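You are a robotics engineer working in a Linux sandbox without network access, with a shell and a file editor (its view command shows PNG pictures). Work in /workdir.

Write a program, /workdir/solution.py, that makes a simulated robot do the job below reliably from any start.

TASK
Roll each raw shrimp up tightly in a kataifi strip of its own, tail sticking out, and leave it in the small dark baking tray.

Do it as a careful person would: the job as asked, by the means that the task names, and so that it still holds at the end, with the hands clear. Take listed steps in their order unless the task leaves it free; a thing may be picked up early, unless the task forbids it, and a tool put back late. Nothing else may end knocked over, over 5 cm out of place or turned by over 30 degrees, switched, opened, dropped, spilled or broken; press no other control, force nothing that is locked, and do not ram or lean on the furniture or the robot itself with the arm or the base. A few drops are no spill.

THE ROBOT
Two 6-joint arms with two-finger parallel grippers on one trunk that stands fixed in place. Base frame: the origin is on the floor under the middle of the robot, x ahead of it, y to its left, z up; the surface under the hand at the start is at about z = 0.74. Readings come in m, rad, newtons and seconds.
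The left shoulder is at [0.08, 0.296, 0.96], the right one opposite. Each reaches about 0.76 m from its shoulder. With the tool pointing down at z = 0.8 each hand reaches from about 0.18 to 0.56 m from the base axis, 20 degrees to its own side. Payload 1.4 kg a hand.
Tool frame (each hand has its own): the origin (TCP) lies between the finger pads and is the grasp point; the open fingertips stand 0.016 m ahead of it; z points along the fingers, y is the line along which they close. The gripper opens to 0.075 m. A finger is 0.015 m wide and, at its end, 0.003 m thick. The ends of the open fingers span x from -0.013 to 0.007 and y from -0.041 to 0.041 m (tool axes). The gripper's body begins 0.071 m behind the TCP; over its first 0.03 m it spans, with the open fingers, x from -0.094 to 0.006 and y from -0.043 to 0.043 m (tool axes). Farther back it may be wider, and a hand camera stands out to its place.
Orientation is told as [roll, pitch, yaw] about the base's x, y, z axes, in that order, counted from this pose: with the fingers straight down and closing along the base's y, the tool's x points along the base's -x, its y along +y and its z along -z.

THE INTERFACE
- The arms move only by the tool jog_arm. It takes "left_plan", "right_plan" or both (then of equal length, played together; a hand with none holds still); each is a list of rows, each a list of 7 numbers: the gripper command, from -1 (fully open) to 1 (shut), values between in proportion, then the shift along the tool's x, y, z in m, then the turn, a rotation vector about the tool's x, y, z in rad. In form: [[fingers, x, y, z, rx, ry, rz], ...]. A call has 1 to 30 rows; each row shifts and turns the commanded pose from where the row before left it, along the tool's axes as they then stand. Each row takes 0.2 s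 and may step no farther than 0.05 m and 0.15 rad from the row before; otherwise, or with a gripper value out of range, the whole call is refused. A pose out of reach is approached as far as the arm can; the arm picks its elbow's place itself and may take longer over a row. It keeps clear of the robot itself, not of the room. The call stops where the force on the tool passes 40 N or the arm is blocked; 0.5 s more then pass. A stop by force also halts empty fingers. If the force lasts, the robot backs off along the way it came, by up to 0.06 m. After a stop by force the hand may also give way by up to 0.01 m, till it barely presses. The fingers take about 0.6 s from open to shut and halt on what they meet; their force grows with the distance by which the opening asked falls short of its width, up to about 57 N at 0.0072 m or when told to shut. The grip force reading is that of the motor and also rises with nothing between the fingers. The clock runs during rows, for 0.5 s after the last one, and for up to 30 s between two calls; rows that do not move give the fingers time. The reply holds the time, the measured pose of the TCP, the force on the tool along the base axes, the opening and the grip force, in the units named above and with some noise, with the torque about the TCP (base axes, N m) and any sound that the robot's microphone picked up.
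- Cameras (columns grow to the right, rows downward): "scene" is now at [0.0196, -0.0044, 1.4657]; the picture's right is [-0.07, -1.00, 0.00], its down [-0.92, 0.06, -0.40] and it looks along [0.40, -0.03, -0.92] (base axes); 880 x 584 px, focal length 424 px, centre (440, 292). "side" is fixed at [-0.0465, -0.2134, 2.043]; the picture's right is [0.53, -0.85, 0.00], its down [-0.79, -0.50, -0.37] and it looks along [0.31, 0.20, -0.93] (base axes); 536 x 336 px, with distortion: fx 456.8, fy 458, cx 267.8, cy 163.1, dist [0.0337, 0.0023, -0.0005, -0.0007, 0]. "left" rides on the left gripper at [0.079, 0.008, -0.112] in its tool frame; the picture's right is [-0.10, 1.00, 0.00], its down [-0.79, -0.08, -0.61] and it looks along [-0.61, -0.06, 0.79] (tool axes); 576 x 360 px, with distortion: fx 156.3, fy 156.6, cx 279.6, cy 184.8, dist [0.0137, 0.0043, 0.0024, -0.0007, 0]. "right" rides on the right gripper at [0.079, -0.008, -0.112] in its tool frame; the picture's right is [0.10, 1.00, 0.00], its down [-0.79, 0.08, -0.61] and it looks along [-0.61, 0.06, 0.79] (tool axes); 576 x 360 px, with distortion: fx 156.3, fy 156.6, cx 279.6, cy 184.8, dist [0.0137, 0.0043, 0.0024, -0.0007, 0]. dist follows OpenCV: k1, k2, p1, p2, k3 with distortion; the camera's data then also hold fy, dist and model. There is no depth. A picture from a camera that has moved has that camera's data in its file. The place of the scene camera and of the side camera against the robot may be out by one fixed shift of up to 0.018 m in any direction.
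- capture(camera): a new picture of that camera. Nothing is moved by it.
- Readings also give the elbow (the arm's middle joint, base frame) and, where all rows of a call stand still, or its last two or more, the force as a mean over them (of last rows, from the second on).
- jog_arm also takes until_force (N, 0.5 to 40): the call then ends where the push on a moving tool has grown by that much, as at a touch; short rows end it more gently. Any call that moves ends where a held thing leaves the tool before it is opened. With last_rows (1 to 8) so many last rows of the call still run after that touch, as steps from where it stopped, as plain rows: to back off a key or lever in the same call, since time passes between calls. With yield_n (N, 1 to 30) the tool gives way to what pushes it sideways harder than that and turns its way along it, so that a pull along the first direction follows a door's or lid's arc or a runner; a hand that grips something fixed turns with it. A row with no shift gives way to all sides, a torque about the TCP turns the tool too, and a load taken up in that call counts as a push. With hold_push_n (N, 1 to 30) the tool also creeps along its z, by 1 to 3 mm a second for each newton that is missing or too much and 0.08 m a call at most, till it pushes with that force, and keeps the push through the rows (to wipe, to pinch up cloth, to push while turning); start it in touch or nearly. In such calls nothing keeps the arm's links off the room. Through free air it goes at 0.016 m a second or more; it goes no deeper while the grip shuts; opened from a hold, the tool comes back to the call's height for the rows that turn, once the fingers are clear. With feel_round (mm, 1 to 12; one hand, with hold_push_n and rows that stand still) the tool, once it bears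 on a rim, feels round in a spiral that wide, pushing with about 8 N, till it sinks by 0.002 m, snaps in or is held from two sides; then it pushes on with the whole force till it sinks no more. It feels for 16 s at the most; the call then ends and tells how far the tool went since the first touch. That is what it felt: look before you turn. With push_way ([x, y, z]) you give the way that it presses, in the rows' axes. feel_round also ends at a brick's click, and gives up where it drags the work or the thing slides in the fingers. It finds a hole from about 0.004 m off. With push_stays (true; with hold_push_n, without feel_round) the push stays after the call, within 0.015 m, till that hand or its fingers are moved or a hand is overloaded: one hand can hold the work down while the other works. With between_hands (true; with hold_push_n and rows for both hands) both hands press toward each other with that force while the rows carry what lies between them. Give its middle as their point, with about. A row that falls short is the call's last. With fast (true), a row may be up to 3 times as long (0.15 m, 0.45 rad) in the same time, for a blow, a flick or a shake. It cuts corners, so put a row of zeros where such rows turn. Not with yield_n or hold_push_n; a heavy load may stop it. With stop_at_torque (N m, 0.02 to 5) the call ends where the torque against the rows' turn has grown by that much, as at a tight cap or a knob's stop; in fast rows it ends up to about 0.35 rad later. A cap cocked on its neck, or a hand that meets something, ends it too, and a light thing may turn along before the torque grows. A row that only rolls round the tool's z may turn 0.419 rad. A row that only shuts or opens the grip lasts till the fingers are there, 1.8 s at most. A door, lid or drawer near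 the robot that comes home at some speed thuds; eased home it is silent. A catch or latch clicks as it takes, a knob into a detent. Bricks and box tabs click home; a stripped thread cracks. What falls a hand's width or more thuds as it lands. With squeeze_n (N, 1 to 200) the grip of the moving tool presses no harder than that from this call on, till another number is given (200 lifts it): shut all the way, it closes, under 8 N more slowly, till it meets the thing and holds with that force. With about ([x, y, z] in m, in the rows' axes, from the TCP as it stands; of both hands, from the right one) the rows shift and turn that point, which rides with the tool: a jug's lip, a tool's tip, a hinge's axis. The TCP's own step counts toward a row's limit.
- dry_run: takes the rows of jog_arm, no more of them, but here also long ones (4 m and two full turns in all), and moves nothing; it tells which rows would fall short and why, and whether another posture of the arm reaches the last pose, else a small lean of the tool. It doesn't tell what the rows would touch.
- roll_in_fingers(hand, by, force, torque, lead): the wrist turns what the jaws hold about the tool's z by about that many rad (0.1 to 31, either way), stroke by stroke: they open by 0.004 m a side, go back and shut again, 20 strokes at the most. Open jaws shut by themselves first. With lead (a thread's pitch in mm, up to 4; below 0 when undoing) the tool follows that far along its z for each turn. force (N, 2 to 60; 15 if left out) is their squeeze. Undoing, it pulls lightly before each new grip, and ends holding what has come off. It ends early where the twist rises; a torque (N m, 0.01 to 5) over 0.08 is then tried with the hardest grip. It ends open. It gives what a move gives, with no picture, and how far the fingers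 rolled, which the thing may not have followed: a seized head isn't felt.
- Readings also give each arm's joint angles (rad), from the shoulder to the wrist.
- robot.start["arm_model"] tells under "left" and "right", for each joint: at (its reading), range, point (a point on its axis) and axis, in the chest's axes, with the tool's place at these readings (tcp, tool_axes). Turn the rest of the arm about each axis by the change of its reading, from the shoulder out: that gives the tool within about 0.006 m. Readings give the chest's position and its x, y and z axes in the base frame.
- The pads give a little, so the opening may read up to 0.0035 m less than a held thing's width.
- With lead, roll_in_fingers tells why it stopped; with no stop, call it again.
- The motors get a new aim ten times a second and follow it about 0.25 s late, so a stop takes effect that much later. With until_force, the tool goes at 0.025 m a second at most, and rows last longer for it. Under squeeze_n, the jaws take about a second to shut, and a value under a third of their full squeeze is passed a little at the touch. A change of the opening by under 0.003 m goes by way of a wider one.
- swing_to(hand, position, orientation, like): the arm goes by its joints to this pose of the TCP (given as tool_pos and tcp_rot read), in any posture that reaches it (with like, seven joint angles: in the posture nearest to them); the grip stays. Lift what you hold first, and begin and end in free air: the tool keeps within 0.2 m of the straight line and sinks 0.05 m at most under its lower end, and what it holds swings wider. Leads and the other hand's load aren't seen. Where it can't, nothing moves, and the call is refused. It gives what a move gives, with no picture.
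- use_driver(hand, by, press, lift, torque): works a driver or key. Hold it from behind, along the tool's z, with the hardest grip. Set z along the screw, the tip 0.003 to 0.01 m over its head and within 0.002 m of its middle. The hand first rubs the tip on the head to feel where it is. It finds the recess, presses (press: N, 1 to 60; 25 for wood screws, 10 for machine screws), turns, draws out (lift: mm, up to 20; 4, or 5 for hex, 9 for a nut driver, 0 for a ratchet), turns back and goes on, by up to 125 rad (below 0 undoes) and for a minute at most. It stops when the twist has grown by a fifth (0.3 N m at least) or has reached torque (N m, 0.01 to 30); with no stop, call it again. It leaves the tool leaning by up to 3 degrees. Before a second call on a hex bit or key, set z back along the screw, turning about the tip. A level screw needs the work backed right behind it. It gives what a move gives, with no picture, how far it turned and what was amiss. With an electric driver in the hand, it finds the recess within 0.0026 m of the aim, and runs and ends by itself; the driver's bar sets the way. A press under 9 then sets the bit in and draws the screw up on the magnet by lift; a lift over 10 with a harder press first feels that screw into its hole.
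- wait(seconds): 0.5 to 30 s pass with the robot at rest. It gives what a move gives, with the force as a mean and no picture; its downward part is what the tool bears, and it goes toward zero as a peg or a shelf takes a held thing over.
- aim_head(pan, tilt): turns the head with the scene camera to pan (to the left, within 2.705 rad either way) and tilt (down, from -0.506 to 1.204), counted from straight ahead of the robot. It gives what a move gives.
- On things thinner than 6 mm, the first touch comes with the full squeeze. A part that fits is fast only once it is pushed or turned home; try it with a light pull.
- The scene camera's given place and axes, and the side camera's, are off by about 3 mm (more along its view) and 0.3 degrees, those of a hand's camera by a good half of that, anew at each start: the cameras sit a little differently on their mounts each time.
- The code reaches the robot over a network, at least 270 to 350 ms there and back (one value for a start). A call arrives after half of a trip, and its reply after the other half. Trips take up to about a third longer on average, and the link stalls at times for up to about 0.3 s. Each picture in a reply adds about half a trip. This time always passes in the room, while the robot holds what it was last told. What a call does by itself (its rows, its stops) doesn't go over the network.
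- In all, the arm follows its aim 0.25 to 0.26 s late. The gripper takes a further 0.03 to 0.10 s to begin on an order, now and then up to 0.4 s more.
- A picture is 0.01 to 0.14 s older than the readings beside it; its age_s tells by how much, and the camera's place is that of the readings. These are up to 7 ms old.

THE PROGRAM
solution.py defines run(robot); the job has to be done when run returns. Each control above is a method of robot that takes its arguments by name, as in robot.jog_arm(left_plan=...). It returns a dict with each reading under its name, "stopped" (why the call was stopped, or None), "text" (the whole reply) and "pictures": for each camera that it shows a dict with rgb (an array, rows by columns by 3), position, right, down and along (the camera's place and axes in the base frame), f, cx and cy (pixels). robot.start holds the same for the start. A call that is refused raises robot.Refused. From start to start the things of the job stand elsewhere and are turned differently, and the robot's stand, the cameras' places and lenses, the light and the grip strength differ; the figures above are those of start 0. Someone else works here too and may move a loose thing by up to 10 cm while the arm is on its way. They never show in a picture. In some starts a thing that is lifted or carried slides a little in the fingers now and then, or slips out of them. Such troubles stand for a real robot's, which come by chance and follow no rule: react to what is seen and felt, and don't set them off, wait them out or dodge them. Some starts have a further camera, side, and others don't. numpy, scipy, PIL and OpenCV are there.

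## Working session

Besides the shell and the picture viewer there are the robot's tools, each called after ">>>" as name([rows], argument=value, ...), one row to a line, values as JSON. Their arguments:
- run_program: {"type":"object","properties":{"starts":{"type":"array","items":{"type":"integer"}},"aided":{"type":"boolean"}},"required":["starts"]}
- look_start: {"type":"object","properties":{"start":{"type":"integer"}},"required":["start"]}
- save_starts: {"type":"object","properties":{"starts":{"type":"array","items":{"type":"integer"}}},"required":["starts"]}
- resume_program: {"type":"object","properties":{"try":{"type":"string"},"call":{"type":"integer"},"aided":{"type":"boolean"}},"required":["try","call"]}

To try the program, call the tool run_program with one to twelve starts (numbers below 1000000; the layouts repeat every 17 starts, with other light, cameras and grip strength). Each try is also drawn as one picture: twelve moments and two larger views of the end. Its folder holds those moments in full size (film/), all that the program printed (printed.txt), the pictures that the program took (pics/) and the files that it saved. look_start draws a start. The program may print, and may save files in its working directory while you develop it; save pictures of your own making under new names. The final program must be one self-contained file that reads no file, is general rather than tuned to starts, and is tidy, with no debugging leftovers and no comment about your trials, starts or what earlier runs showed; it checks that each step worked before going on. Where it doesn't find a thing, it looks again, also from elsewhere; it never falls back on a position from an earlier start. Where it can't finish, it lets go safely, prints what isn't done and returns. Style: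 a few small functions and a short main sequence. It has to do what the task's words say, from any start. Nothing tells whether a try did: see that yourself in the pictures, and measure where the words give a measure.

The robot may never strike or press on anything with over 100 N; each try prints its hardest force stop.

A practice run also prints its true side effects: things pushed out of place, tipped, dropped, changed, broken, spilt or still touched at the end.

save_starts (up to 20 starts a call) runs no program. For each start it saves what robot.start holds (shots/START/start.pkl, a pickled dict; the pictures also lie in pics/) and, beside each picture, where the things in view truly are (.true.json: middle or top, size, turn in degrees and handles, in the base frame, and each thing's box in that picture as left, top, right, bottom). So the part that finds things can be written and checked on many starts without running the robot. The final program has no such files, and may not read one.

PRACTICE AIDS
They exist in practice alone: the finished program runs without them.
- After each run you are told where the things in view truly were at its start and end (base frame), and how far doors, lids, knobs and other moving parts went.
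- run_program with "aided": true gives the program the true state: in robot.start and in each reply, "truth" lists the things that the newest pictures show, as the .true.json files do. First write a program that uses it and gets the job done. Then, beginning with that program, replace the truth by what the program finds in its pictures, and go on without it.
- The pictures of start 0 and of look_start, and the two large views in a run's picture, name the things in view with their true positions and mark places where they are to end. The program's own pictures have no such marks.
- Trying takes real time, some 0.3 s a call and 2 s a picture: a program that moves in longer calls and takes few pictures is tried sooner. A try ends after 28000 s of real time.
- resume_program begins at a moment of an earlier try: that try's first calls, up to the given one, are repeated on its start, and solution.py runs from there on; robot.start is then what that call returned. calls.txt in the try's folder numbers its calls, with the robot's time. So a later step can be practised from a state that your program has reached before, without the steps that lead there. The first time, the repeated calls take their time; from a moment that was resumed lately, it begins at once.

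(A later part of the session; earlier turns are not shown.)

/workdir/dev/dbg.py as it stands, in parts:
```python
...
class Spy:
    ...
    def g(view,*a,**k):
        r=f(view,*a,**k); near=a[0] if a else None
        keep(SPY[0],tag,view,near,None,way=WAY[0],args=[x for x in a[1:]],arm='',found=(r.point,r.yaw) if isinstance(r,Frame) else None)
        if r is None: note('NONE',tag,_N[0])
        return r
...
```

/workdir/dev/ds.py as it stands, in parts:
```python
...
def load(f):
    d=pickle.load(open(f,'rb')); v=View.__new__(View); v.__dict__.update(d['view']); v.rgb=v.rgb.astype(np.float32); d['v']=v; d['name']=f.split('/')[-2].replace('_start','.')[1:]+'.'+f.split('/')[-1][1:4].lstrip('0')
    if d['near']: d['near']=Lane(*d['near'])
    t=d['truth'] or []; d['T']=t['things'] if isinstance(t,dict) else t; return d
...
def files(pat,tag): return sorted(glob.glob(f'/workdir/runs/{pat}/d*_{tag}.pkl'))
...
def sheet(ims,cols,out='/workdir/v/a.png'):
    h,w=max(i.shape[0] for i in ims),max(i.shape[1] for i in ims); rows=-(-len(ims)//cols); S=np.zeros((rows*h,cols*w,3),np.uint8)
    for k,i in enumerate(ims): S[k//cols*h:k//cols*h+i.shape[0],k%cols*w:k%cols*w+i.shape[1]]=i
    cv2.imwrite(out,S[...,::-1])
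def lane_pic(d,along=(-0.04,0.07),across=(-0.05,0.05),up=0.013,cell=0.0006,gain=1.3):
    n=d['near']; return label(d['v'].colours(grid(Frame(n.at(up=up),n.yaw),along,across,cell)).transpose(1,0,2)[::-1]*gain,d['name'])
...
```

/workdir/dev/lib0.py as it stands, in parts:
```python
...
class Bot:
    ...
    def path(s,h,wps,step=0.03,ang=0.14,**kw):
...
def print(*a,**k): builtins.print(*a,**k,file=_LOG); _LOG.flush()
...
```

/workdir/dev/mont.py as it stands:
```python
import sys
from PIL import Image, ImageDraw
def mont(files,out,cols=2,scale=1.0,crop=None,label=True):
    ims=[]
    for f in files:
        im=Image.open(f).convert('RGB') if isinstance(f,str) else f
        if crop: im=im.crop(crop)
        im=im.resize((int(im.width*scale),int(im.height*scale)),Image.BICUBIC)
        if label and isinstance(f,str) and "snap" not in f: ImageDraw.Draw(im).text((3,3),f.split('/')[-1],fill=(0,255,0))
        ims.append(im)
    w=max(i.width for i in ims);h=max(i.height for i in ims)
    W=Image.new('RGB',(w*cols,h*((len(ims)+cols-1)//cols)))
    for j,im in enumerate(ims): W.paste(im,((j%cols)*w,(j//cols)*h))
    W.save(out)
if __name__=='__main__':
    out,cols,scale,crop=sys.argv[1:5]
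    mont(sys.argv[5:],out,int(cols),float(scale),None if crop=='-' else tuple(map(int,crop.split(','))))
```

>>> run_program(starts=[17,21,22,25,27,20,18,19,23,24,28,29], aided=true)

```text
start 17: the program ran to its end; ended at 330 s after 160 calls; force stops 0; side effects: none; picture: runs/038_start17/film.png
truly, at the start (base frame, m): small dark baking tray top [0.34, -0.235, 0.744], turned -90.0 degrees; buttered kataifi strip middle [0.333, 0.093, 0.763], its own corners [[0.219, 0.114, 0.761], [0.218, 0.074, 0.761], [0.449, 0.074, 0.763], [0.449, 0.109, 0.763]], 100% lying open; buttered kataifi strip middle [0.331, -0.037, 0.763], its own corners [[0.216, -0.017, 0.761], [0.217, -0.054, 0.761], [0.445, -0.058, 0.763], [0.448, -0.019, 0.763]], 100% lying open; straightened raw shrimp middle [0.297, 0.328, 0.755], turned -34.0 degrees; straightened raw shrimp middle [0.473, 0.328, 0.75], turned -76.0 degrees; pastry board middle [0.363, 0.027, 0.751], turned -91.0 degrees; blue shrimp dish middle [0.289, 0.304, 0.746], turned -83.0 degrees; small dark baking tray middle [0.34, -0.235, 0.747], turned -90.0 degrees; recipe leaflet middle [0.612, 0.05, 0.873], turned -89.0 degrees
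truly, at the end (base frame, m): small dark baking tray top [0.339, -0.24, 0.744], turned -89.0 degrees; buttered kataifi strip middle [0.333, 0.093, 0.763], its own corners [[0.219, 0.114, 0.761], [0.218, 0.074, 0.761], [0.449, 0.074, 0.763], [0.449, 0.109, 0.763]], 100% lying open; buttered kataifi strip middle [0.3, -0.307, 0.762], its own corners [[0.318, -0.303, 0.745], [0.281, -0.303, 0.745], [0.278, -0.305, 0.774], [0.317, -0.302, 0.773]], 19% lying open; straightened raw shrimp middle [0.297, 0.328, 0.755], turned -34.0 degrees; straightened raw shrimp middle [0.322, -0.304, 0.76], turned 178.0 degrees; blue shrimp dish middle [0.289, 0.304, 0.746], turned -83.0 degrees; small dark baking tray middle [0.339, -0.24, 0.747], turned -89.0 degrees; sealed dough carton middle [0.6, -0.328, 0.765], turned -94.0 degrees; pastry board middle [0.363, 0.027, 0.751], turned -91.0 degrees

start 21: the program ran to its end; ended at 357 s after 172 calls; force stops 0; side effects: none; picture: runs/038_start21/film.png
truly, at the start (base frame, m): small dark baking tray top [0.39, -0.285, 0.744], turned -90.0 degrees; buttered kataifi strip middle [0.345, 0.072, 0.763], its own corners [[0.231, 0.097, 0.761], [0.229, 0.057, 0.761], [0.459, 0.049, 0.763], [0.461, 0.085, 0.763]], 100% lying open; buttered kataifi strip middle [0.338, -0.058, 0.763], its own corners [[0.224, -0.033, 0.761], [0.224, -0.07, 0.761], [0.451, -0.082, 0.763], [0.455, -0.043, 0.763]], 100% lying open; straightened raw shrimp middle [0.513, 0.231, 0.75], turned 90.0 degrees; straightened raw shrimp middle [0.391, 0.283, 0.755], turned -66.0 degrees; pastry board middle [0.372, 0.005, 0.751], turned -93.0 degrees; small dark baking tray middle [0.39, -0.285, 0.747], turned -90.0 degrees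; blue shrimp dish middle [0.383, 0.312, 0.746], turned -96.0 degrees; recipe leaflet middle [0.655, 0.033, 0.873], turned -91.0 degrees
truly, at the end (base frame, m): small dark baking tray top [0.39, -0.286, 0.744], turned -90.0 degrees; buttered kataifi strip middle [0.345, 0.072, 0.763], its own corners [[0.231, 0.097, 0.761], [0.229, 0.057, 0.761], [0.459, 0.049, 0.763], [0.461, 0.085, 0.763]], 100% lying open; buttered kataifi strip middle [0.329, -0.35, 0.76], its own corners [[0.347, -0.333, 0.747], [0.31, -0.336, 0.747], [0.305, -0.362, 0.763], [0.344, -0.362, 0.757]], 22% lying open; straightened raw shrimp middle [0.353, -0.348, 0.762], turned 176.0 degrees; straightened raw shrimp middle [0.391, 0.283, 0.755], turned -66.0 degrees; blue shrimp dish middle [0.383, 0.312, 0.746], turned -96.0 degrees; small dark baking tray middle [0.39, -0.286, 0.747], turned -90.0 degrees; sealed dough carton middle [0.65, -0.378, 0.765], turned -94.0 degrees; pastry board middle [0.372, 0.005, 0.751], turned -93.0 degrees

start 22: the program ran to its end; ended at 374 s after 189 calls; force stops 0; side effects: none; picture: runs/038_start22/film.png
truly, at the start (base frame, m): small dark baking tray top [0.44, -0.335, 0.744], turned -90.0 degrees; buttered kataifi strip middle [0.381, 0.023, 0.763], its own corners [[0.271, 0.061, 0.761], [0.264, 0.022, 0.761], [0.492, -0.013, 0.763], [0.498, 0.023, 0.763]], 100% lying open; buttered kataifi strip middle [0.36, -0.105, 0.763], its own corners [[0.249, -0.067, 0.761], [0.245, -0.104, 0.761], [0.469, -0.142, 0.763], [0.477, -0.104, 0.763]], 100% lying open; straightened raw shrimp middle [0.41, 0.221, 0.755], turned -42.0 degrees; straightened raw shrimp middle [0.53, 0.255, 0.75], turned 73.0 degrees;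 blue shrimp dish middle [0.367, 0.244, 0.746], turned -90.0 degrees; pastry board middle [0.401, -0.046, 0.751], turned -100.0 degrees; small dark baking tray middle [0.44, -0.335, 0.747], turned -90.0 degrees; recipe leaflet middle [0.713, 0.026, 0.873], turned -89.0 degrees
truly, at the end (base frame, m): small dark baking tray top [0.44, -0.346, 0.744], turned -89.0 degrees; buttered kataifi strip middle [0.381, 0.023, 0.763], its own corners [[0.271, 0.061, 0.761], [0.264, 0.022, 0.761], [0.492, -0.013, 0.763], [0.498, 0.023, 0.763]], 100% lying open; buttered kataifi strip middle [0.41, -0.41, 0.759], its own corners [[0.433, -0.396, 0.745], [0.397, -0.399, 0.745], [0.394, -0.424, 0.756], [0.432, -0.414, 0.753]], 21% lying open; straightened raw shrimp middle [0.41, 0.221, 0.755], turned -42.0 degrees; straightened raw shrimp middle [0.389, -0.411, 0.763], turned 7.0 degrees; blue shrimp dish middle [0.367, 0.244, 0.746], turned -90.0 degrees; small dark baking tray middle [0.44, -0.346, 0.747], turned -89.0 degrees; pastry board middle [0.401, -0.046, 0.751], turned -100.0 degrees

start 25: the program ran to its end; ended at 361 s after 171 calls; force stops 0; side effects: none; picture: runs/038_start25/film.png
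truly, at the start (base frame, m): small dark baking tray top [0.39, -0.335, 0.744], turned -90.0 degrees; buttered kataifi strip middle [0.368, -0.009, 0.763], its own corners [[0.252, 0.006, 0.761], [0.253, -0.034, 0.761], [0.484, -0.023, 0.763], [0.483, 0.013, 0.763]], 100% lying open; buttered kataifi strip middle [0.372, -0.139, 0.763], its own corners [[0.256, -0.125, 0.761], [0.259, -0.162, 0.761], [0.487, -0.154, 0.763], [0.487, -0.115, 0.763]], 100% lying open; straightened raw shrimp middle [0.335, 0.216, 0.755], turned 37.0 degrees; straightened raw shrimp middle [0.461, 0.174, 0.75], turned -122.0 degrees; blue shrimp dish middle [0.314, 0.199, 0.746], turned -84.0 degrees; pastry board middle [0.401, -0.073, 0.751], turned -88.0 degrees; small dark baking tray middle [0.39, -0.335, 0.747], turned -90.0 degrees; recipe leaflet middle [0.656, -0.032, 0.873], turned -88.0 degrees
truly, at the end (base frame, m): small dark baking tray top [0.39, -0.338, 0.744], turned -90.0 degrees; buttered kataifi strip middle [0.368, -0.01, 0.763], its own corners [[0.252, 0.006, 0.761], [0.253, -0.034, 0.761], [0.484, -0.023, 0.763], [0.483, 0.013, 0.763]], 100% lying open; buttered kataifi strip middle [0.345, -0.348, 0.757], its own corners [[0.315, -0.304, 0.752], [0.298, -0.337, 0.752], [0.334, -0.368, 0.75], [0.346, -0.333, 0.753]], 38% lying open; straightened raw shrimp middle [0.335, 0.216, 0.755], turned 37.0 degrees; straightened raw shrimp middle [0.342, -0.372, 0.758], turned 64.0 degrees; small dark baking tray middle [0.39, -0.338, 0.747], turned -90.0 degrees; blue shrimp dish middle [0.314, 0.199, 0.746], turned -84.0 degrees; sealed dough carton middle [0.65, -0.428, 0.765], turned -94.0 degrees; pastry board middle [0.401, -0.073, 0.751], turned -88.0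 degrees
Not done: the roll is not to be seen in the tray

start 27: the program ran to its end; ended at 357 s after 176 calls; force stops 0; side effects: none; picture: runs/038_start27/film.png
truly, at the start (base frame, m): small dark baking tray top [0.39, -0.335, 0.744], turned -90.0 degrees; buttered kataifi strip middle [0.318, 0.009, 0.763], its own corners [[0.201, 0.02, 0.761], [0.204, -0.02, 0.761], [0.434, -0.001, 0.763], [0.432, 0.035, 0.763]], 100% lying open; buttered kataifi strip middle [0.326, -0.121, 0.763], its own corners [[0.21, -0.11, 0.761], [0.214, -0.147, 0.761], [0.441, -0.132, 0.763], [0.441, -0.093, 0.763]], 100% lying open; straightened raw shrimp middle [0.255, 0.18, 0.75], turned -62.0 degrees; straightened raw shrimp middle [0.569, 0.24, 0.75], turned -107.0 degrees; blue shrimp dish middle [0.39, 0.22, 0.746], turned -90.0 degrees; pastry board middle [0.353, -0.054, 0.751], turned -86.0 degrees; small dark baking tray middle [0.39, -0.335, 0.747], turned -90.0 degrees; recipe leaflet middle [0.617, -0.04, 0.873], turned -91.0 degrees
truly, at the end (base frame, m): small dark baking tray top [0.389, -0.341, 0.744], turned -90.0 degrees; buttered kataifi strip middle [0.318, 0.009, 0.763], its own corners [[0.201, 0.02, 0.761], [0.204, -0.02, 0.761], [0.434, -0.001, 0.763], [0.432, 0.035, 0.763]], 100% lying open; buttered kataifi strip middle [0.358, -0.406, 0.759], its own corners [[0.394, -0.394, 0.745], [0.357, -0.394, 0.745], [0.335, -0.42, 0.762], [0.373, -0.413, 0.756]], 27% lying open; straightened raw shrimp middle [0.336, -0.406, 0.759], turned 8.0 degrees; straightened raw shrimp middle [0.569, 0.24, 0.75], turned -107.0 degrees; small dark baking tray middle [0.389, -0.341, 0.747], turned -90.0 degrees; blue shrimp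 dish middle [0.39, 0.22, 0.746], turned -90.0 degrees; pastry board middle [0.353, -0.054, 0.751], turned -86.0 degrees; sealed dough carton middle [0.65, -0.428, 0.765], turned -94.0 degrees

start 20: the program ran to its end; ended at 331 s after 158 calls; force stops 0; side effects: none; picture: runs/038_start20/film.png
truly, at the start (base frame, m): small dark baking tray top [0.39, -0.235, 0.744], turned -90.0 degrees; buttered kataifi strip middle [0.331, 0.101, 0.763], its own corners [[0.218, 0.131, 0.761], [0.214, 0.091, 0.761], [0.445, 0.074, 0.763], [0.448, 0.109, 0.763]], 100% lying open; buttered kataifi strip middle [0.319, -0.028, 0.763], its own corners [[0.206, 0.001, 0.761], [0.204, -0.036, 0.761], [0.431, -0.057, 0.763], [0.437, -0.018, 0.763]], 100% lying open; straightened raw shrimp middle [0.261, 0.316, 0.755], turned 139.0 degrees; straightened raw shrimp middle [0.376, 0.314, 0.755], turned 96.0 degrees; pastry board middle [0.356, 0.033, 0.751], turned -95.0 degrees; blue shrimp dish middle [0.304, 0.334, 0.746], turned -88.0 degrees; small dark baking tray middle [0.39, -0.235, 0.747], turned -90.0 degrees; recipe leaflet middle [0.666, 0.046, 0.873], turned -91.0 degrees
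truly, at the end (base frame, m): small dark baking tray top [0.389, -0.243, 0.744], turned -89.0 degrees; buttered kataifi strip middle [0.331, 0.101, 0.763], its own corners [[0.218, 0.131, 0.761], [0.214, 0.091, 0.761], [0.445, 0.074, 0.763], [0.448, 0.109, 0.763]], 100% lying open; buttered kataifi strip middle [0.359, -0.308, 0.759], its own corners [[0.394, -0.292, 0.745], [0.357, -0.294, 0.745], [0.333, -0.326, 0.761], [0.368, -0.318, 0.764]], 30% lying open; straightened raw shrimp middle [0.335, -0.309, 0.762], turned 9.0 degrees; straightened raw shrimp middle [0.376, 0.314, 0.755], turned 96.0 degrees; blue shrimp dish middle [0.304, 0.334, 0.746], turned -88.0 degrees; small dark baking tray middle [0.389, -0.243, 0.747], turned -89.0 degrees; pastry board middle [0.356, 0.033, 0.751], turned -95.0 degrees; sealed dough carton middle [0.65, -0.328, 0.765], turned -94.0 degrees

start 18: the program ran to its end; ended at 319 s after 160 calls; force stops 0; side effects: none; picture: runs/038_start18/film.png
truly, at the start (base frame, m): small dark baking tray top [0.49, -0.285, 0.744], turned -90.0 degrees; buttered kataifi strip middle [0.483, 0.05, 0.763], its own corners [[0.368, 0.068, 0.761], [0.368, 0.028, 0.761], [0.599, 0.034, 0.763], [0.598, 0.07, 0.763]], 100% lying open; buttered kataifi strip middle [0.484, -0.08, 0.763], its own corners [[0.368, -0.062, 0.761], [0.371, -0.099, 0.761], [0.598, -0.097, 0.763], [0.6, -0.058, 0.763]], 100% lying open; straightened raw shrimp middle [0.324, 0.179, 0.75], turned -88.0 degrees; straightened raw shrimp middle [0.537, 0.289, 0.755], turned -134.0 degrees; pastry board middle [0.515, -0.015, 0.751], turned -89.0 degrees; blue shrimp dish middle [0.536, 0.257, 0.746], turned -112.0 degrees;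 small dark baking tray middle [0.49, -0.285, 0.747], turned -90.0 degrees
truly, at the end (base frame, m): small dark baking tray top [0.489, -0.29, 0.744], turned -89.0 degrees; buttered kataifi strip middle [0.483, 0.05, 0.763], its own corners [[0.368, 0.068, 0.761], [0.368, 0.028, 0.761], [0.599, 0.034, 0.763], [0.598, 0.07, 0.763]], 100% lying open; buttered kataifi strip middle [0.46, -0.307, 0.752], its own corners [[0.49, -0.284, 0.764], [0.459, -0.275, 0.767], [0.435, -0.388, 0.747], [0.474, -0.388, 0.745]], 71% lying open; straightened raw shrimp middle [0.445, -0.262, 0.757], turned -5.0 degrees; straightened raw shrimp middle [0.537, 0.289, 0.755], turned -134.0 degrees; small dark baking tray middle [0.489, -0.29, 0.747], turned -89.0 degrees; blue shrimp dish middle [0.536, 0.257, 0.746], turned -112.0 degrees
Not done: the roll is not to be seen in the tray

start 19: the program ran to its end; ended at 360 s after 179 calls; force stops 0; side effects: none; picture: runs/038_start19/film.png
truly, at the start (base frame, m): small dark baking tray top [0.49, -0.385, 0.744], turned -90.0 degrees; buttered kataifi strip middle [0.463, -0.051, 0.763], its own corners [[0.349, -0.026, 0.761], [0.347, -0.066, 0.761], [0.577, -0.074, 0.763], [0.579, -0.038, 0.763]], 100% lying open; buttered kataifi strip middle [0.457, -0.181, 0.763], its own corners [[0.342, -0.156, 0.761], [0.342, -0.194, 0.761], [0.569, -0.205, 0.763], [0.573, -0.166, 0.763]], 100% lying open; straightened raw shrimp middle [0.664, 0.167, 0.75], turned -136.0 degrees; straightened raw shrimp middle [0.418, 0.185, 0.755], turned 17.0 degrees; blue shrimp dish middle [0.434, 0.151, 0.746], turned -98.0 degrees; pastry board middle [0.491, -0.117, 0.751], turned -93.0 degrees; small dark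 baking tray middle [0.49, -0.385, 0.747], turned -90.0 degrees; recipe leaflet middle [0.76, -0.115, 0.873], turned -88.0 degrees
truly, at the end (base frame, m): small dark baking tray top [0.489, -0.38, 0.744], turned -91.0 degrees; buttered kataifi strip middle [0.463, -0.051, 0.763], its own corners [[0.349, -0.026, 0.761], [0.347, -0.066, 0.761], [0.577, -0.074, 0.763], [0.579, -0.038, 0.763]], 100% lying open; buttered kataifi strip middle [0.449, -0.313, 0.76], its own corners [[0.482, -0.303, 0.75], [0.445, -0.308, 0.75], [0.426, -0.323, 0.745], [0.465, -0.323, 0.745]], 25% lying open; straightened raw shrimp middle [0.664, 0.167, 0.75], turned -136.0 degrees; straightened raw shrimp middle [0.429, -0.317, 0.764], turned 2.0 degrees; blue shrimp dish middle [0.434, 0.151, 0.746], turned -98.0 degrees; small dark baking tray middle [0.489, -0.38, 0.747], turned -91.0 degrees

start 23: the program ran to its end; ended at 320 s after 153 calls; force stops 0; side effects: none; picture: runs/038_start23/film.png
truly, at the start (base frame, m): small dark baking tray top [0.44, -0.335, 0.744], turned -90.0 degrees; buttered kataifi strip middle [0.383, -0.012, 0.763], its own corners [[0.268, 0.004, 0.761], [0.269, -0.036, 0.761], [0.499, -0.025, 0.763], [0.498, 0.011, 0.763]], 100% lying open; buttered kataifi strip middle [0.388, -0.141, 0.763], its own corners [[0.271, -0.127, 0.761], [0.275, -0.164, 0.761], [0.502, -0.156, 0.763], [0.503, -0.117, 0.763]], 100% lying open; straightened raw shrimp middle [0.428, 0.214, 0.755], turned 86.0 degrees; straightened raw shrimp middle [0.466, 0.187, 0.755], turned -100.0 degrees; pastry board middle [0.417, -0.076, 0.751], turned -88.0 degrees; blue shrimp dish middle [0.402, 0.21, 0.746], turned -97.0 degrees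; small dark baking tray middle [0.44, -0.335, 0.747], turned -90.0 degrees; recipe leaflet middle [0.697, 0.074, 0.873], turned -87.0 degrees
truly, at the end (base frame, m): small dark baking tray top [0.439, -0.332, 0.744], turned -91.0 degrees; buttered kataifi strip middle [0.383, -0.012, 0.763], its own corners [[0.268, 0.004, 0.761], [0.269, -0.036, 0.761], [0.499, -0.025, 0.763], [0.498, 0.011, 0.763]], 100% lying open; buttered kataifi strip middle [0.408, -0.268, 0.76], its own corners [[0.434, -0.258, 0.767], [0.401, -0.261, 0.751], [0.389, -0.278, 0.745], [0.427, -0.285, 0.748]], 23% lying open; straightened raw shrimp middle [0.426, 0.214, 0.755], turned 85.0 degrees; straightened raw shrimp middle [0.383, -0.27, 0.762], turned -1.0 degrees; blue shrimp dish middle [0.401, 0.211, 0.746], turned -97.0 degrees; small dark baking tray middle [0.439, -0.332, 0.747], turned -91.0 degrees; pastry board middle [0.417, -0.076, 0.751], turned -88.0 degrees

start 24: the program ran to its end; ended at 359 s after 167 calls; force stops 0; side effects: none; picture: runs/038_start24/film.png
truly, at the start (base frame, m): small dark baking tray top [0.49, -0.385, 0.744], turned -90.0 degrees; buttered kataifi strip middle [0.439, -0.016, 0.763], its own corners [[0.325, 0.013, 0.761], [0.322, -0.027, 0.761], [0.552, -0.042, 0.763], [0.555, -0.006, 0.763]], 100% lying open; buttered kataifi strip middle [0.428, -0.145, 0.763], its own corners [[0.314, -0.117, 0.761], [0.314, -0.154, 0.761], [0.54, -0.172, 0.763], [0.545, -0.134, 0.763]], 100% lying open; straightened raw shrimp middle [0.498, 0.246, 0.756], turned -158.0 degrees; straightened raw shrimp middle [0.368, 0.177, 0.75], turned 135.0 degrees; pastry board middle [0.464, -0.083, 0.751], turned -95.0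 degrees; blue shrimp dish middle [0.529, 0.192, 0.746], turned -85.0 degrees; small dark baking tray middle [0.49, -0.385, 0.747], turned -90.0 degrees
truly, at the end (base frame, m): small dark baking tray top [0.488, -0.379, 0.744], turned -92.0 degrees; buttered kataifi strip middle [0.439, -0.016, 0.763], its own corners [[0.325, 0.013, 0.761], [0.322, -0.027, 0.761], [0.552, -0.042, 0.763], [0.555, -0.006, 0.763]], 100% lying open; buttered kataifi strip middle [0.434, -0.317, 0.759], its own corners [[0.465, -0.3, 0.749], [0.428, -0.31, 0.754], [0.397, -0.332, 0.745], [0.436, -0.332, 0.748]], 31% lying open; straightened raw shrimp middle [0.498, 0.246, 0.756], turned -158.0 degrees; straightened raw shrimp middle [0.462, -0.314, 0.759], turned -168.0 degrees; small dark baking tray middle [0.488, -0.379, 0.747], turned -92.0 degrees; blue shrimp dish middle [0.529, 0.192, 0.746], turned -85.0 degrees

start 28: the program ran to its end; ended at 376 s after 185 calls; force stops 0; side effects: none; picture: runs/038_start28/film.png
truly, at the start (base frame, m): small dark baking tray top [0.44, -0.335, 0.744], turned -90.0 degrees; buttered kataifi strip middle [0.388, -0.001, 0.763], its own corners [[0.272, -0.003, 0.761], [0.279, -0.042, 0.761], [0.505, 0.002, 0.763], [0.499, 0.038, 0.763]], 100% lying open; buttered kataifi strip middle [0.411, -0.129, 0.763], its own corners [[0.294, -0.131, 0.761], [0.303, -0.167, 0.761], [0.526, -0.127, 0.763], [0.522, -0.089, 0.763]], 100% lying open; straightened raw shrimp middle [0.29, 0.175, 0.75], turned -66.0 degrees; straightened raw shrimp middle [0.424, 0.272, 0.755], turned 19.0 degrees; blue shrimp dish middle [0.443, 0.225, 0.746], turned -90.0 degrees; pastry board middle [0.43, -0.06, 0.751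], turned -80.0 degrees; small dark baking tray middle [0.44, -0.335, 0.747], turned -90.0 degrees
truly, at the end (base frame, m): small dark baking tray top [0.44, -0.344, 0.744], turned -89.0 degrees; buttered kataifi strip middle [0.388, -0.001, 0.763], its own corners [[0.272, -0.003, 0.761], [0.279, -0.042, 0.761], [0.505, 0.002, 0.763], [0.499, 0.038, 0.763]], 100% lying open; buttered kataifi strip middle [0.404, -0.277, 0.761], its own corners [[0.422, -0.266, 0.766], [0.385, -0.268, 0.764], [0.388, -0.286, 0.746], [0.427, -0.289, 0.746]], 22% lying open; straightened raw shrimp middle [0.376, -0.282, 0.763], turned 2.0 degrees; straightened raw shrimp middle [0.424, 0.272, 0.755], turned 19.0 degrees; small dark baking tray middle [0.44, -0.344, 0.747], turned -89.0 degrees; blue shrimp dish middle [0.443, 0.225, 0.746], turned -90.0 degrees; pastry board middle [0.43, -0.06, 0.751], turned -80.0 degrees

start 29: the program ran to its end; ended at 266 s after 130 calls; force stops 0; side effects: none; picture: runs/038_start29/film.png
truly, at the start (base frame, m): small dark baking tray top [0.44, -0.185, 0.744], turned -90.0 degrees; buttered kataifi strip middle [0.413, 0.173, 0.763], its own corners [[0.298, 0.193, 0.761], [0.297, 0.153, 0.761], [0.528, 0.155, 0.763], [0.529, 0.191, 0.763]], 100% lying open; buttered kataifi strip middle [0.412, 0.043, 0.763], its own corners [[0.296, 0.063, 0.761], [0.298, 0.026, 0.761], [0.525, 0.023, 0.763], [0.528, 0.062, 0.763]], 100% lying open; straightened raw shrimp middle [0.524, 0.391, 0.75], turned -124.0 degrees; straightened raw shrimp middle [0.39, 0.378, 0.755], turned -96.0 degrees; blue shrimp dish middle [0.356, 0.381, 0.746], turned -92.0 degrees; pastry board middle [0.443, 0.108, 0.751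], turned -91.0 degrees; small dark baking tray middle [0.44, -0.185, 0.747], turned -90.0 degrees; recipe leaflet middle [0.704, 0.091, 0.873], turned -90.0 degrees
truly, at the end (base frame, m): small dark baking tray top [0.441, -0.186, 0.744], turned -90.0 degrees; buttered kataifi strip middle [0.413, 0.173, 0.763], its own corners [[0.298, 0.193, 0.761], [0.297, 0.153, 0.761], [0.528, 0.155, 0.763], [0.529, 0.191, 0.763]], 100% lying open; buttered kataifi strip middle [0.412, -0.205, 0.752], its own corners [[0.435, -0.178, 0.749], [0.397, -0.179, 0.754], [0.392, -0.266, 0.751], [0.431, -0.267, 0.755]], 58% lying open; straightened raw shrimp middle [0.387, -0.162, 0.757], turned -2.0 degrees; straightened raw shrimp middle [0.39, 0.378, 0.755], turned -96.0 degrees; blue shrimp dish middle [0.356, 0.381, 0.746], turned -92.0 degrees; small dark baking tray middle [0.441, -0.186, 0.747], turned -90.0 degrees; pastry board middle [0.443, 0.108, 0.751], turned -91.0 degrees
Not done: the roll is not to be seen in the tray
```

```bash
cd /workdir/runs; cat > ../dev/brief.py <<'E'
import re,sys,glob,numpy as np
def slack(L,A): return 230-L-np.interp(A,[0,360,720,1080],[0,72,157,255])
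for run in sorted(glob.glob('/workdir/runs/'+sys.argv[1]+'_start'+(sys.argv[2] if sys.argv[2:] else '*'))):
    out=[]; A=None; L0=None
    for l in open(run+'/log.txt'):
        if l.startswith('{'): out.append(re.sub(r"[{}' ]|rolls.: \(0,\),|, .cycles.*","",l.strip()))
        m=re.search(r'^(wrapped|folded|pinched|over|left).* w(\d+) tip(-?\d+),(-?\d+) s(-?\d+),(-?\d+),(-?\d+) y(-?\d+) a(\d+) r(\d+) o(-?\d+) L(-?\d+)',l)
        if m: out.append('%s%s a%s r%s L%s'%(m[1][:2],m[2] if m[1]=='pinched' else '',m[9],m[10],m[12])); A=int(m[9]); L0=int(m[12])
        m=re.search(r'^c w(\S+) s(-?\d+),(-?\d+) l(-?\d+).* r(\S+) T g(\d+) z(\d+) a(\d+) L(-?\d+),(-?\d+) i(-?\d+) o(-?\d+) y(-?\d+)',l)
        if m and A is not None:
            a,L=int(m[8]),int(m[9]); A=A+((a-A+60)%360-60); out.append('[%s%s L%d/%s g%s k%.0f o%s]'%('w'+m[1]+' ' if abs(int(m[1]))>3 else '',A,L,m[4],m[6],slack(L,A),m[12]))
        elif l.startswith('c '): out.append('['+l.strip()+']')
        if re.match(r'STUCK|MISSED|NONE|STOP|Trace',l): out.append(re.sub(r'stopped in row|\(\w+ hand\):|; the comm.*','',l.strip())[:60])
        if l.startswith('pick'): out.append('p' if not l.strip().endswith('w0.0') else 'p0(%s)'%l.split()[-2])
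    print(run.split('start')[-1],' '.join(out))
E
python3 ../dev/brief.py 038; python3 ../dev/mont.py /workdir/v/a.png 8 0.65 - 038_start*/snap*.png
```

```text
17 flap:0.066,wrap:206 p wr a261 r18 L164 fo a259 r19 L165 pi25 a283 r14 L160 ov a336 r13 L148 le a312 r14 L153 [w-8 312 L153/162 g19 k15 o-14] [484 L118/122 g19 k11 o-2] [650 L73/72 g20 k17 o6] [826 L24/29 g21 k20 o1] [899 L0/18 g22 k24 o2]
18 flap:0.066,wrap:206 NONE shrimp 5 p p p wr a219 r26 L154 fo a259 r23 L164 pi25 a291 r17 L159 ov a340 r16 L143 le a288 r18 L154 [w-4 288 L154/163 g17 k18 o-12] MISSED 0 NONE roll 26 STUCK the roll is not to be seen in the tray
19 flap:0.072,wrap:186 p0(w0.0) p p wr a232 r31 L155 fo a281 r25 L155 pi26 a290 r24 L150 ov a329 r23 L136 le a288 r22 L145 [287 L144/156 g16 k29 o-36] [w-10 425 L106/113 g26 k37 o-10] [638 L49/52 g20 k43 o-7] [w+11 757 L7/20 g22 k56 o-5]
20 flap:0.072,wrap:216 p wr a272 r25 L156 fo a274 r24 L157 pi27 a289 r19 L155 ov a330 r19 L147 le a300 r19 L152 [w-8 300 L152/157 g15 k18 o9] [461 L111/116 g25 k23 o23] [580 L78/80 g18 k28 o19] [736 L41/46 g16 k28 o25] [812 L12/17 g23 k36 o22]
21 flap:0.072,wrap:186 p p wr a249 r26 L157 fo a252 r24 L158 pi27 a253 r17 L158 ov a298 r17 L142 le a272 r18 L142 [w-5 272 L142/156 g15 k34 o-6] [w+5 442 L96/107 g25 k43 o-0] [532 L74/89 g18 k43 o4] [657 L42/51 g19 k46 o1] [803 L12/22 g24 k38 o4]
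22 flap:0.066,wrap:216 p p STOP right  10  the held thing left the tool wr a111 r58 L163 fo a82 r64 L164 NONE roll 12 STOP right  10  the held thing left the tool wr a229 r20 L166 fo a237 r20 L165 pi25 a222 r16 L162 ov a273 r17 L147 le a251 r19 L155 [251 L155/166 g15 k25 o-1] [407 L109/113 g21 k38 o-3] [w-8 573 L64/72 g24 k44 o6] [771 L11/19 g23 k48 o6]
23 flap:0.066,wrap:216 p p wr a240 r24 L158 fo a255 r26 L160 pi26 a284 r23 L153 ov a324 r18 L137 le a298 r18 L147 [w-5 298 L147/150 g16 k23 o-1] [497 L100/106 g22 k26 o8] [642 L60/60 g20 k31 o10] [795 L11/16 g24 k42 o4]
24 flap:0.072,wrap:206 p p wr a239 r27 L155 fo a273 r26 L156 pi25 a294 r24 L150 ov a330 r23 L139 le a281 r23 L146 [w-10 281 L146/149 g19 k28 o14] [421 L109/113 g26 k35 o28] [516 L83/89 g21 k38 o22] [639 L51/54 g18 k41 o25] [781 L14/15 g26 k42 o27]
25 flap:0.072,wrap:206 p p wr a259 r22 L159 fo a266 r21 L160 pi27 a283 r16 L159 ov a311 r18 L148 le a280 r20 L152 [280 L152/157 g15 k22 o2] [439 L114/118 g23 k25 o3] [596 L74/75 g19 k28 o10] [685 L50/55 g16 k31 o9] MISSED 0 NONE roll 26 STUCK the roll is not to be seen in the tray
27 flap:0.066,wrap:186 p p wr a229 r24 L161 fo a240 r24 L162 pi27 a243 r16 L157 ov a295 r17 L147 le a280 r20 L154 [280 L154/159 g16 k20 o6] [427 L114/119 g23 k28 o20] [570 L75/78 g19 k33 o11] [757 L27/27 g28 k36 o17] [810 L9/18 g23 k40 o20]
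28 flap:0.066,wrap:186 p0(w0.0) p p wr a226 r31 L159 fo a266 r27 L160 pi27 a294 r20 L156 ov a330 r13 L137 le a296 r17 L148 [296 L148/155 g16 k23 o13] [w+5 464 L107/117 g19 k26 o19] [w+4 619 L66/71 g19 k31 o11] [779 L20/26 g23 k37 o11] [818 L6/20 g22 k40 o10]
29 flap:0.072,wrap:216 p wr a259 r19 L153 fo a271 r22 L168 pi26 a295 r24 L158 ov a340 r19 L138 le a294 r18 L149 [w-5 294 L149/156 g17 k22 o-2] MISSED 0 NONE roll 18 STUCK the roll is not to be seen in the tray
```

View /workdir/v/a.png

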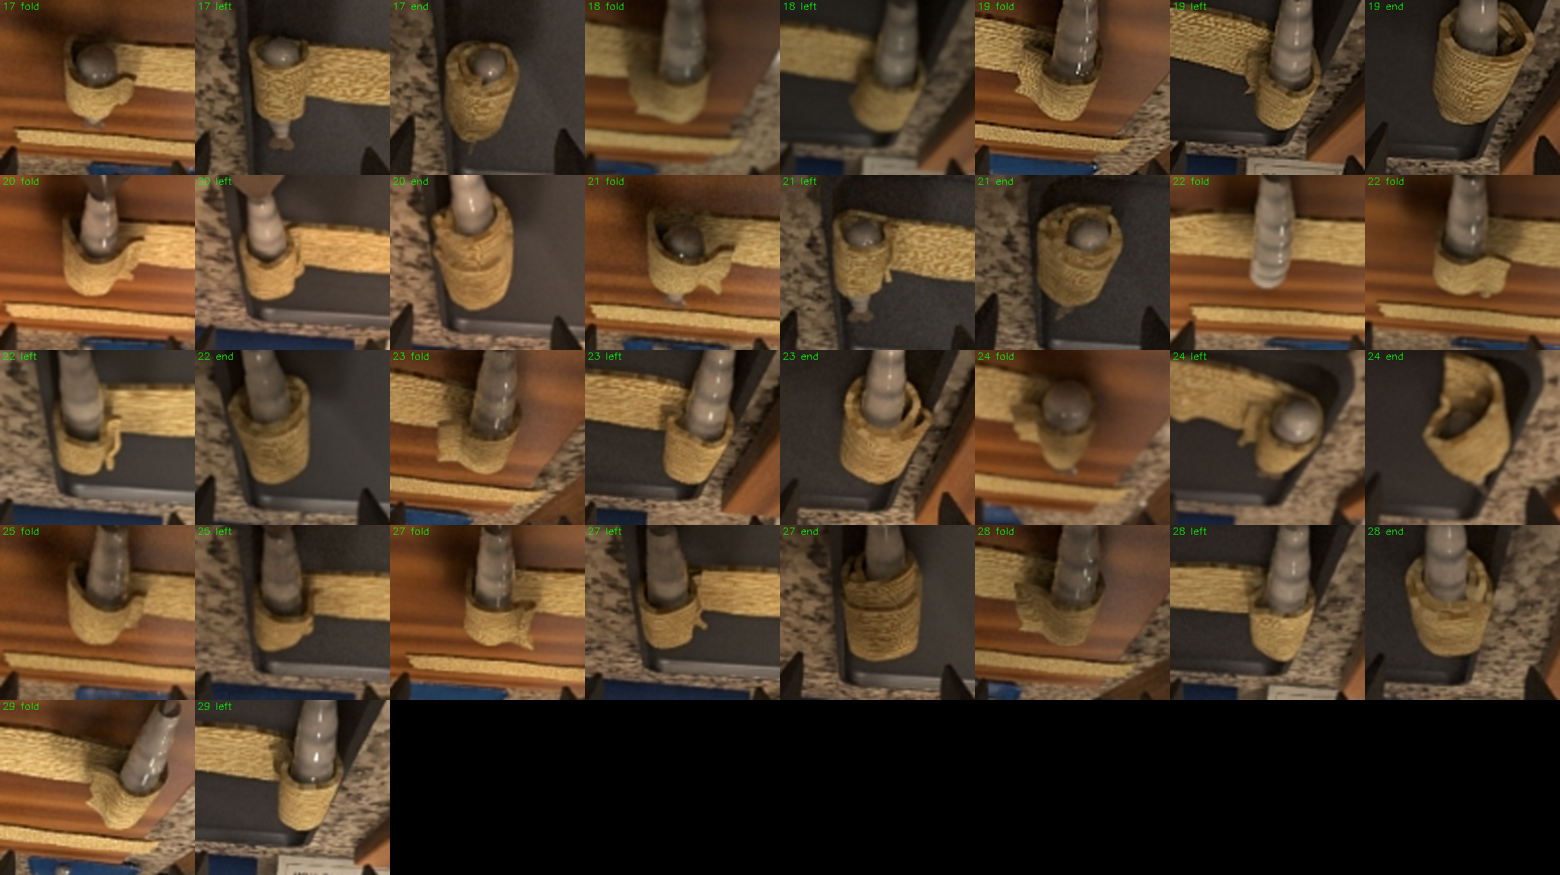

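```bash
cd /workdir/runs; for s in 18 25 29; do echo == $s; grep -A9 -E '^left' 038_start$s/log.txt | head -1; grep -B3 -A2 MISSED 038_start$s/log.txt | cut -c1-100; done; echo; grep -h -E '^(c |  rode|  back|down)' 038_start{17,19,23,28}/log.txt | cut -c1-80 | head -52; cd ../dev; cat > /tmp/t.py <<'E'
import sys; sys.path.insert(0,'/workdir/dev')
from ds import *
ims=[]
for s in (18,25,29):
    for f in files('038_start%d'%s,'roll')[-2:]: ims.append(lane_pic(load(f),along=(-0.05,0.19),across=(-0.08,0.08),cell=0.0009,gain=1.5))
sheet(ims,6)
E
python3 /tmp/t.py
```

```text
== 18
left w60 tip39,41 s10,3,14 y0 a288 r18 o10 L154,-9,14
lean 0
c w-4 s10,4 l163,-12 r13.5 T g17 z12 a288 L154,12 i10 o-12 y-1
  rode 30 w30 tip29,13 s56,-2,15 y-5 a278 r19 o9 L117,-7,4
MISSED 0
NONE roll 26
STUCK the roll is not to be seen in the tray
== 25
left w60 tip40,40 s21,-7,13 y2 a280 r20 o0 L152,3,13
  back w28 tip19,18 s32,3,20 y4 a1 r14 o1 L43,-4,8
c w-1 s9,-3 l55,7 r15.2 T g16 z16 a325 L50,8 i-1 o9 y6
  rode 33 w34 tip33,14 s66,14,15 y67 a347 r9 o10 L31,42,8
MISSED 0
NONE roll 26
STUCK the roll is not to be seen in the tray
== 29
left w60 tip39,39 s-0,-11,15 y0 a294 r18 o10 L149,1,11
lean 0
c w-5 s9,8 l156,-11 r13.5 T g17 z12 a294 L149,8 i9 o-2 y-1
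  rode 30 w31 tip27,13 s44,-20,15 y-9 a295 r16 o6 L100,3,12
MISSED 0
NONE roll 18
STUCK the roll is not to be seen in the tray

down w25 tip10,15 s14,6,21 y-1 a337 r14 o1 L148,-4,17
c w-8 s15,-0 l162,-7 r13.5 T g19 z13 a312 L153,16 i2 o-14 y-4
  rode 30 w31 tip32,12 s29,4,16 y-2 a78 r12 o3 L122,-4,17
  back w25 tip18,15 s20,3,16 y-5 a137 r12 o4 L114,-3,3
c w+0 s11,-2 l122,-0 r14.8 T g19 z14 a124 L118,1 i4 o-2 y1
  rode 33 w34 tip35,15 s31,6,17 y-5 a242 r13 o2 L88,-4,3
  back w28 tip19,16 s19,5,19 y-3 a317 r14 o2 L71,-4,3
c w+1 s13,-9 l72,5 r15.0 T g20 z15 a290 L73,1 i5 o6 y6
  rode 33 w36 tip35,16 s31,9,20 y-3 a60 r11 o5 L40,-0,3
  back w30 tip20,18 s22,3,19 y-1 a127 r12 o5 L18,0,3
c w-1 s11,-7 l29,3 r15.7 T g21 z18 a106 L24,1 i5 o1 y1
  rode 12 w35 tip13,16 s12,9,19 y-1 a143 r13 o5 L12,1,3
  back w30 tip19,19 s21,3,19 y-3 a187 r12 o5 L-2,2,3
c w+2 s11,-10 l18,-2 r15.9 T g22 z16 a179 L0,1 i4 o2 y3
down w25 tip12,16 s19,-6,19 y-3 a319 r20 o10 L138,-28,5
c w-0 s1,14 l156,-39 r13.5 T g16 z13 a287 L144,4 i9 o-36 y-2
  rode 30 w31 tip31,14 s30,-19,15 y-4 a32 r13 o13 L113,-27,4
  back w28 tip19,16 s25,-12,17 y-3 a81 r13 o13 L103,-12,4
c w-10 s24,-5 l113,-15 r14.8 T g26 z17 a65 L106,3 i12 o-10 y1
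  rode 33 w34 tip38,17 s38,-10,18 y3 a241 r14 o13 L74,-12,4
  back w31 tip21,19 s24,-17,18 y13 a292 r15 o15 L50,-6,4
c w-1 s19,-18 l52,-1 r16.4 T g20 z17 a278 L49,3 i13 o-7 y-2
  rode 29 w36 tip30,18 s26,-2,19 y4 a340 r13 o16 L29,-2,4
  back w29 tip18,19 s26,-18,21 y6 a36 r17 o13 L8,-5,2
c w+11 s1,-12 l20,12 r15.2 T g22 z20 a37 L7,1 i14 o-5 y-1
down w26 tip12,15 s5,-5,14 y-6 a318 r16 o14 L141,-4,5
c w-5 s10,5 l150,-15 r13.5 T g16 z12 a298 L147,4 i12 o-1 y2
  rode 30 w30 tip37,18 s31,-12,15 y-9 a83 r12 o16 L109,0,3
  back w29 tip19,18 s11,-1,16 y-5 a150 r9 o15 L98,-0,3
c w+1 s11,2 l106,-6 r14.9 T g22 z13 a137 L100,2 i13 o8 y5
  rode 33 w34 tip37,16 s22,-6,16 y-9 a248 r15 o12 L72,2,3
  back w30 tip20,17 s12,-7,19 y-4 a307 r15 o14 L54,3,3
c w-1 s16,-1 l60,-5 r16.3 T g20 z16 a282 L60,2 i15 o10 y7
  rode 36 w36 tip37,17 s22,-7,20 y-9 a12 r13 o14 L30,2,3
  back w30 tip21,17 s16,-8,22 y0 a70 r12 o14 L7,2,2
c w+0 s15,-2 l16,1 r16.2 T g24 z18 a75 L11,2 i13 o4 y1
down w25 tip12,15 s6,-13,17 y-8 a320 r12 o9 L141,19,10
c w-3 s8,10 l155,3 r13.5 T g16 z13 a296 L148,6 i7 o13 y-1
  rode 30 w31 tip33,15 s20,-21,16 y-4 a36 r14 o7 L121,19,10
  back w27 tip18,15 s10,-14,18 y-6 a100 r15 o8 L106,13,8
c w+5 s6,0 l117,3 r14.1 T g19 z14 a104 L107,6 i5 o19 y4
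  rode 31 w32 tip35,15 s19,-18,17 y-6 a201 r15 o5 L83,15,8
  back w27 tip18,16 s9,-18,19 y0 a268 r15 o5 L64,8,8
c w+4 s10,0 l71,-1 r14.3 T g19 z17 a259 L66,6 i5 o11 y3
  rode 32 w33 tip35,15 s21,-19,21 y0 a16 r15 o6 L34,10,8
  back w28 tip19,16 s14,-19,21 y0 a77 r14 o6 L12,9,6
c w-1 s12,1 l26,-5 r15.4 T g23 z18 a59 L20,4 i6 o11 y-1
  rode 11 w35 tip14,15 s2,-23,20 y0 a88 r14 o6 L12,10,5
  back w32 tip20,17 s13,-25,23 y0 a132 r14 o7 L-1,11,3
c w+2 s8,-1 l20,-1 r16.9 T g22 z19 a98 L6,2 i7 o10 y-1
```

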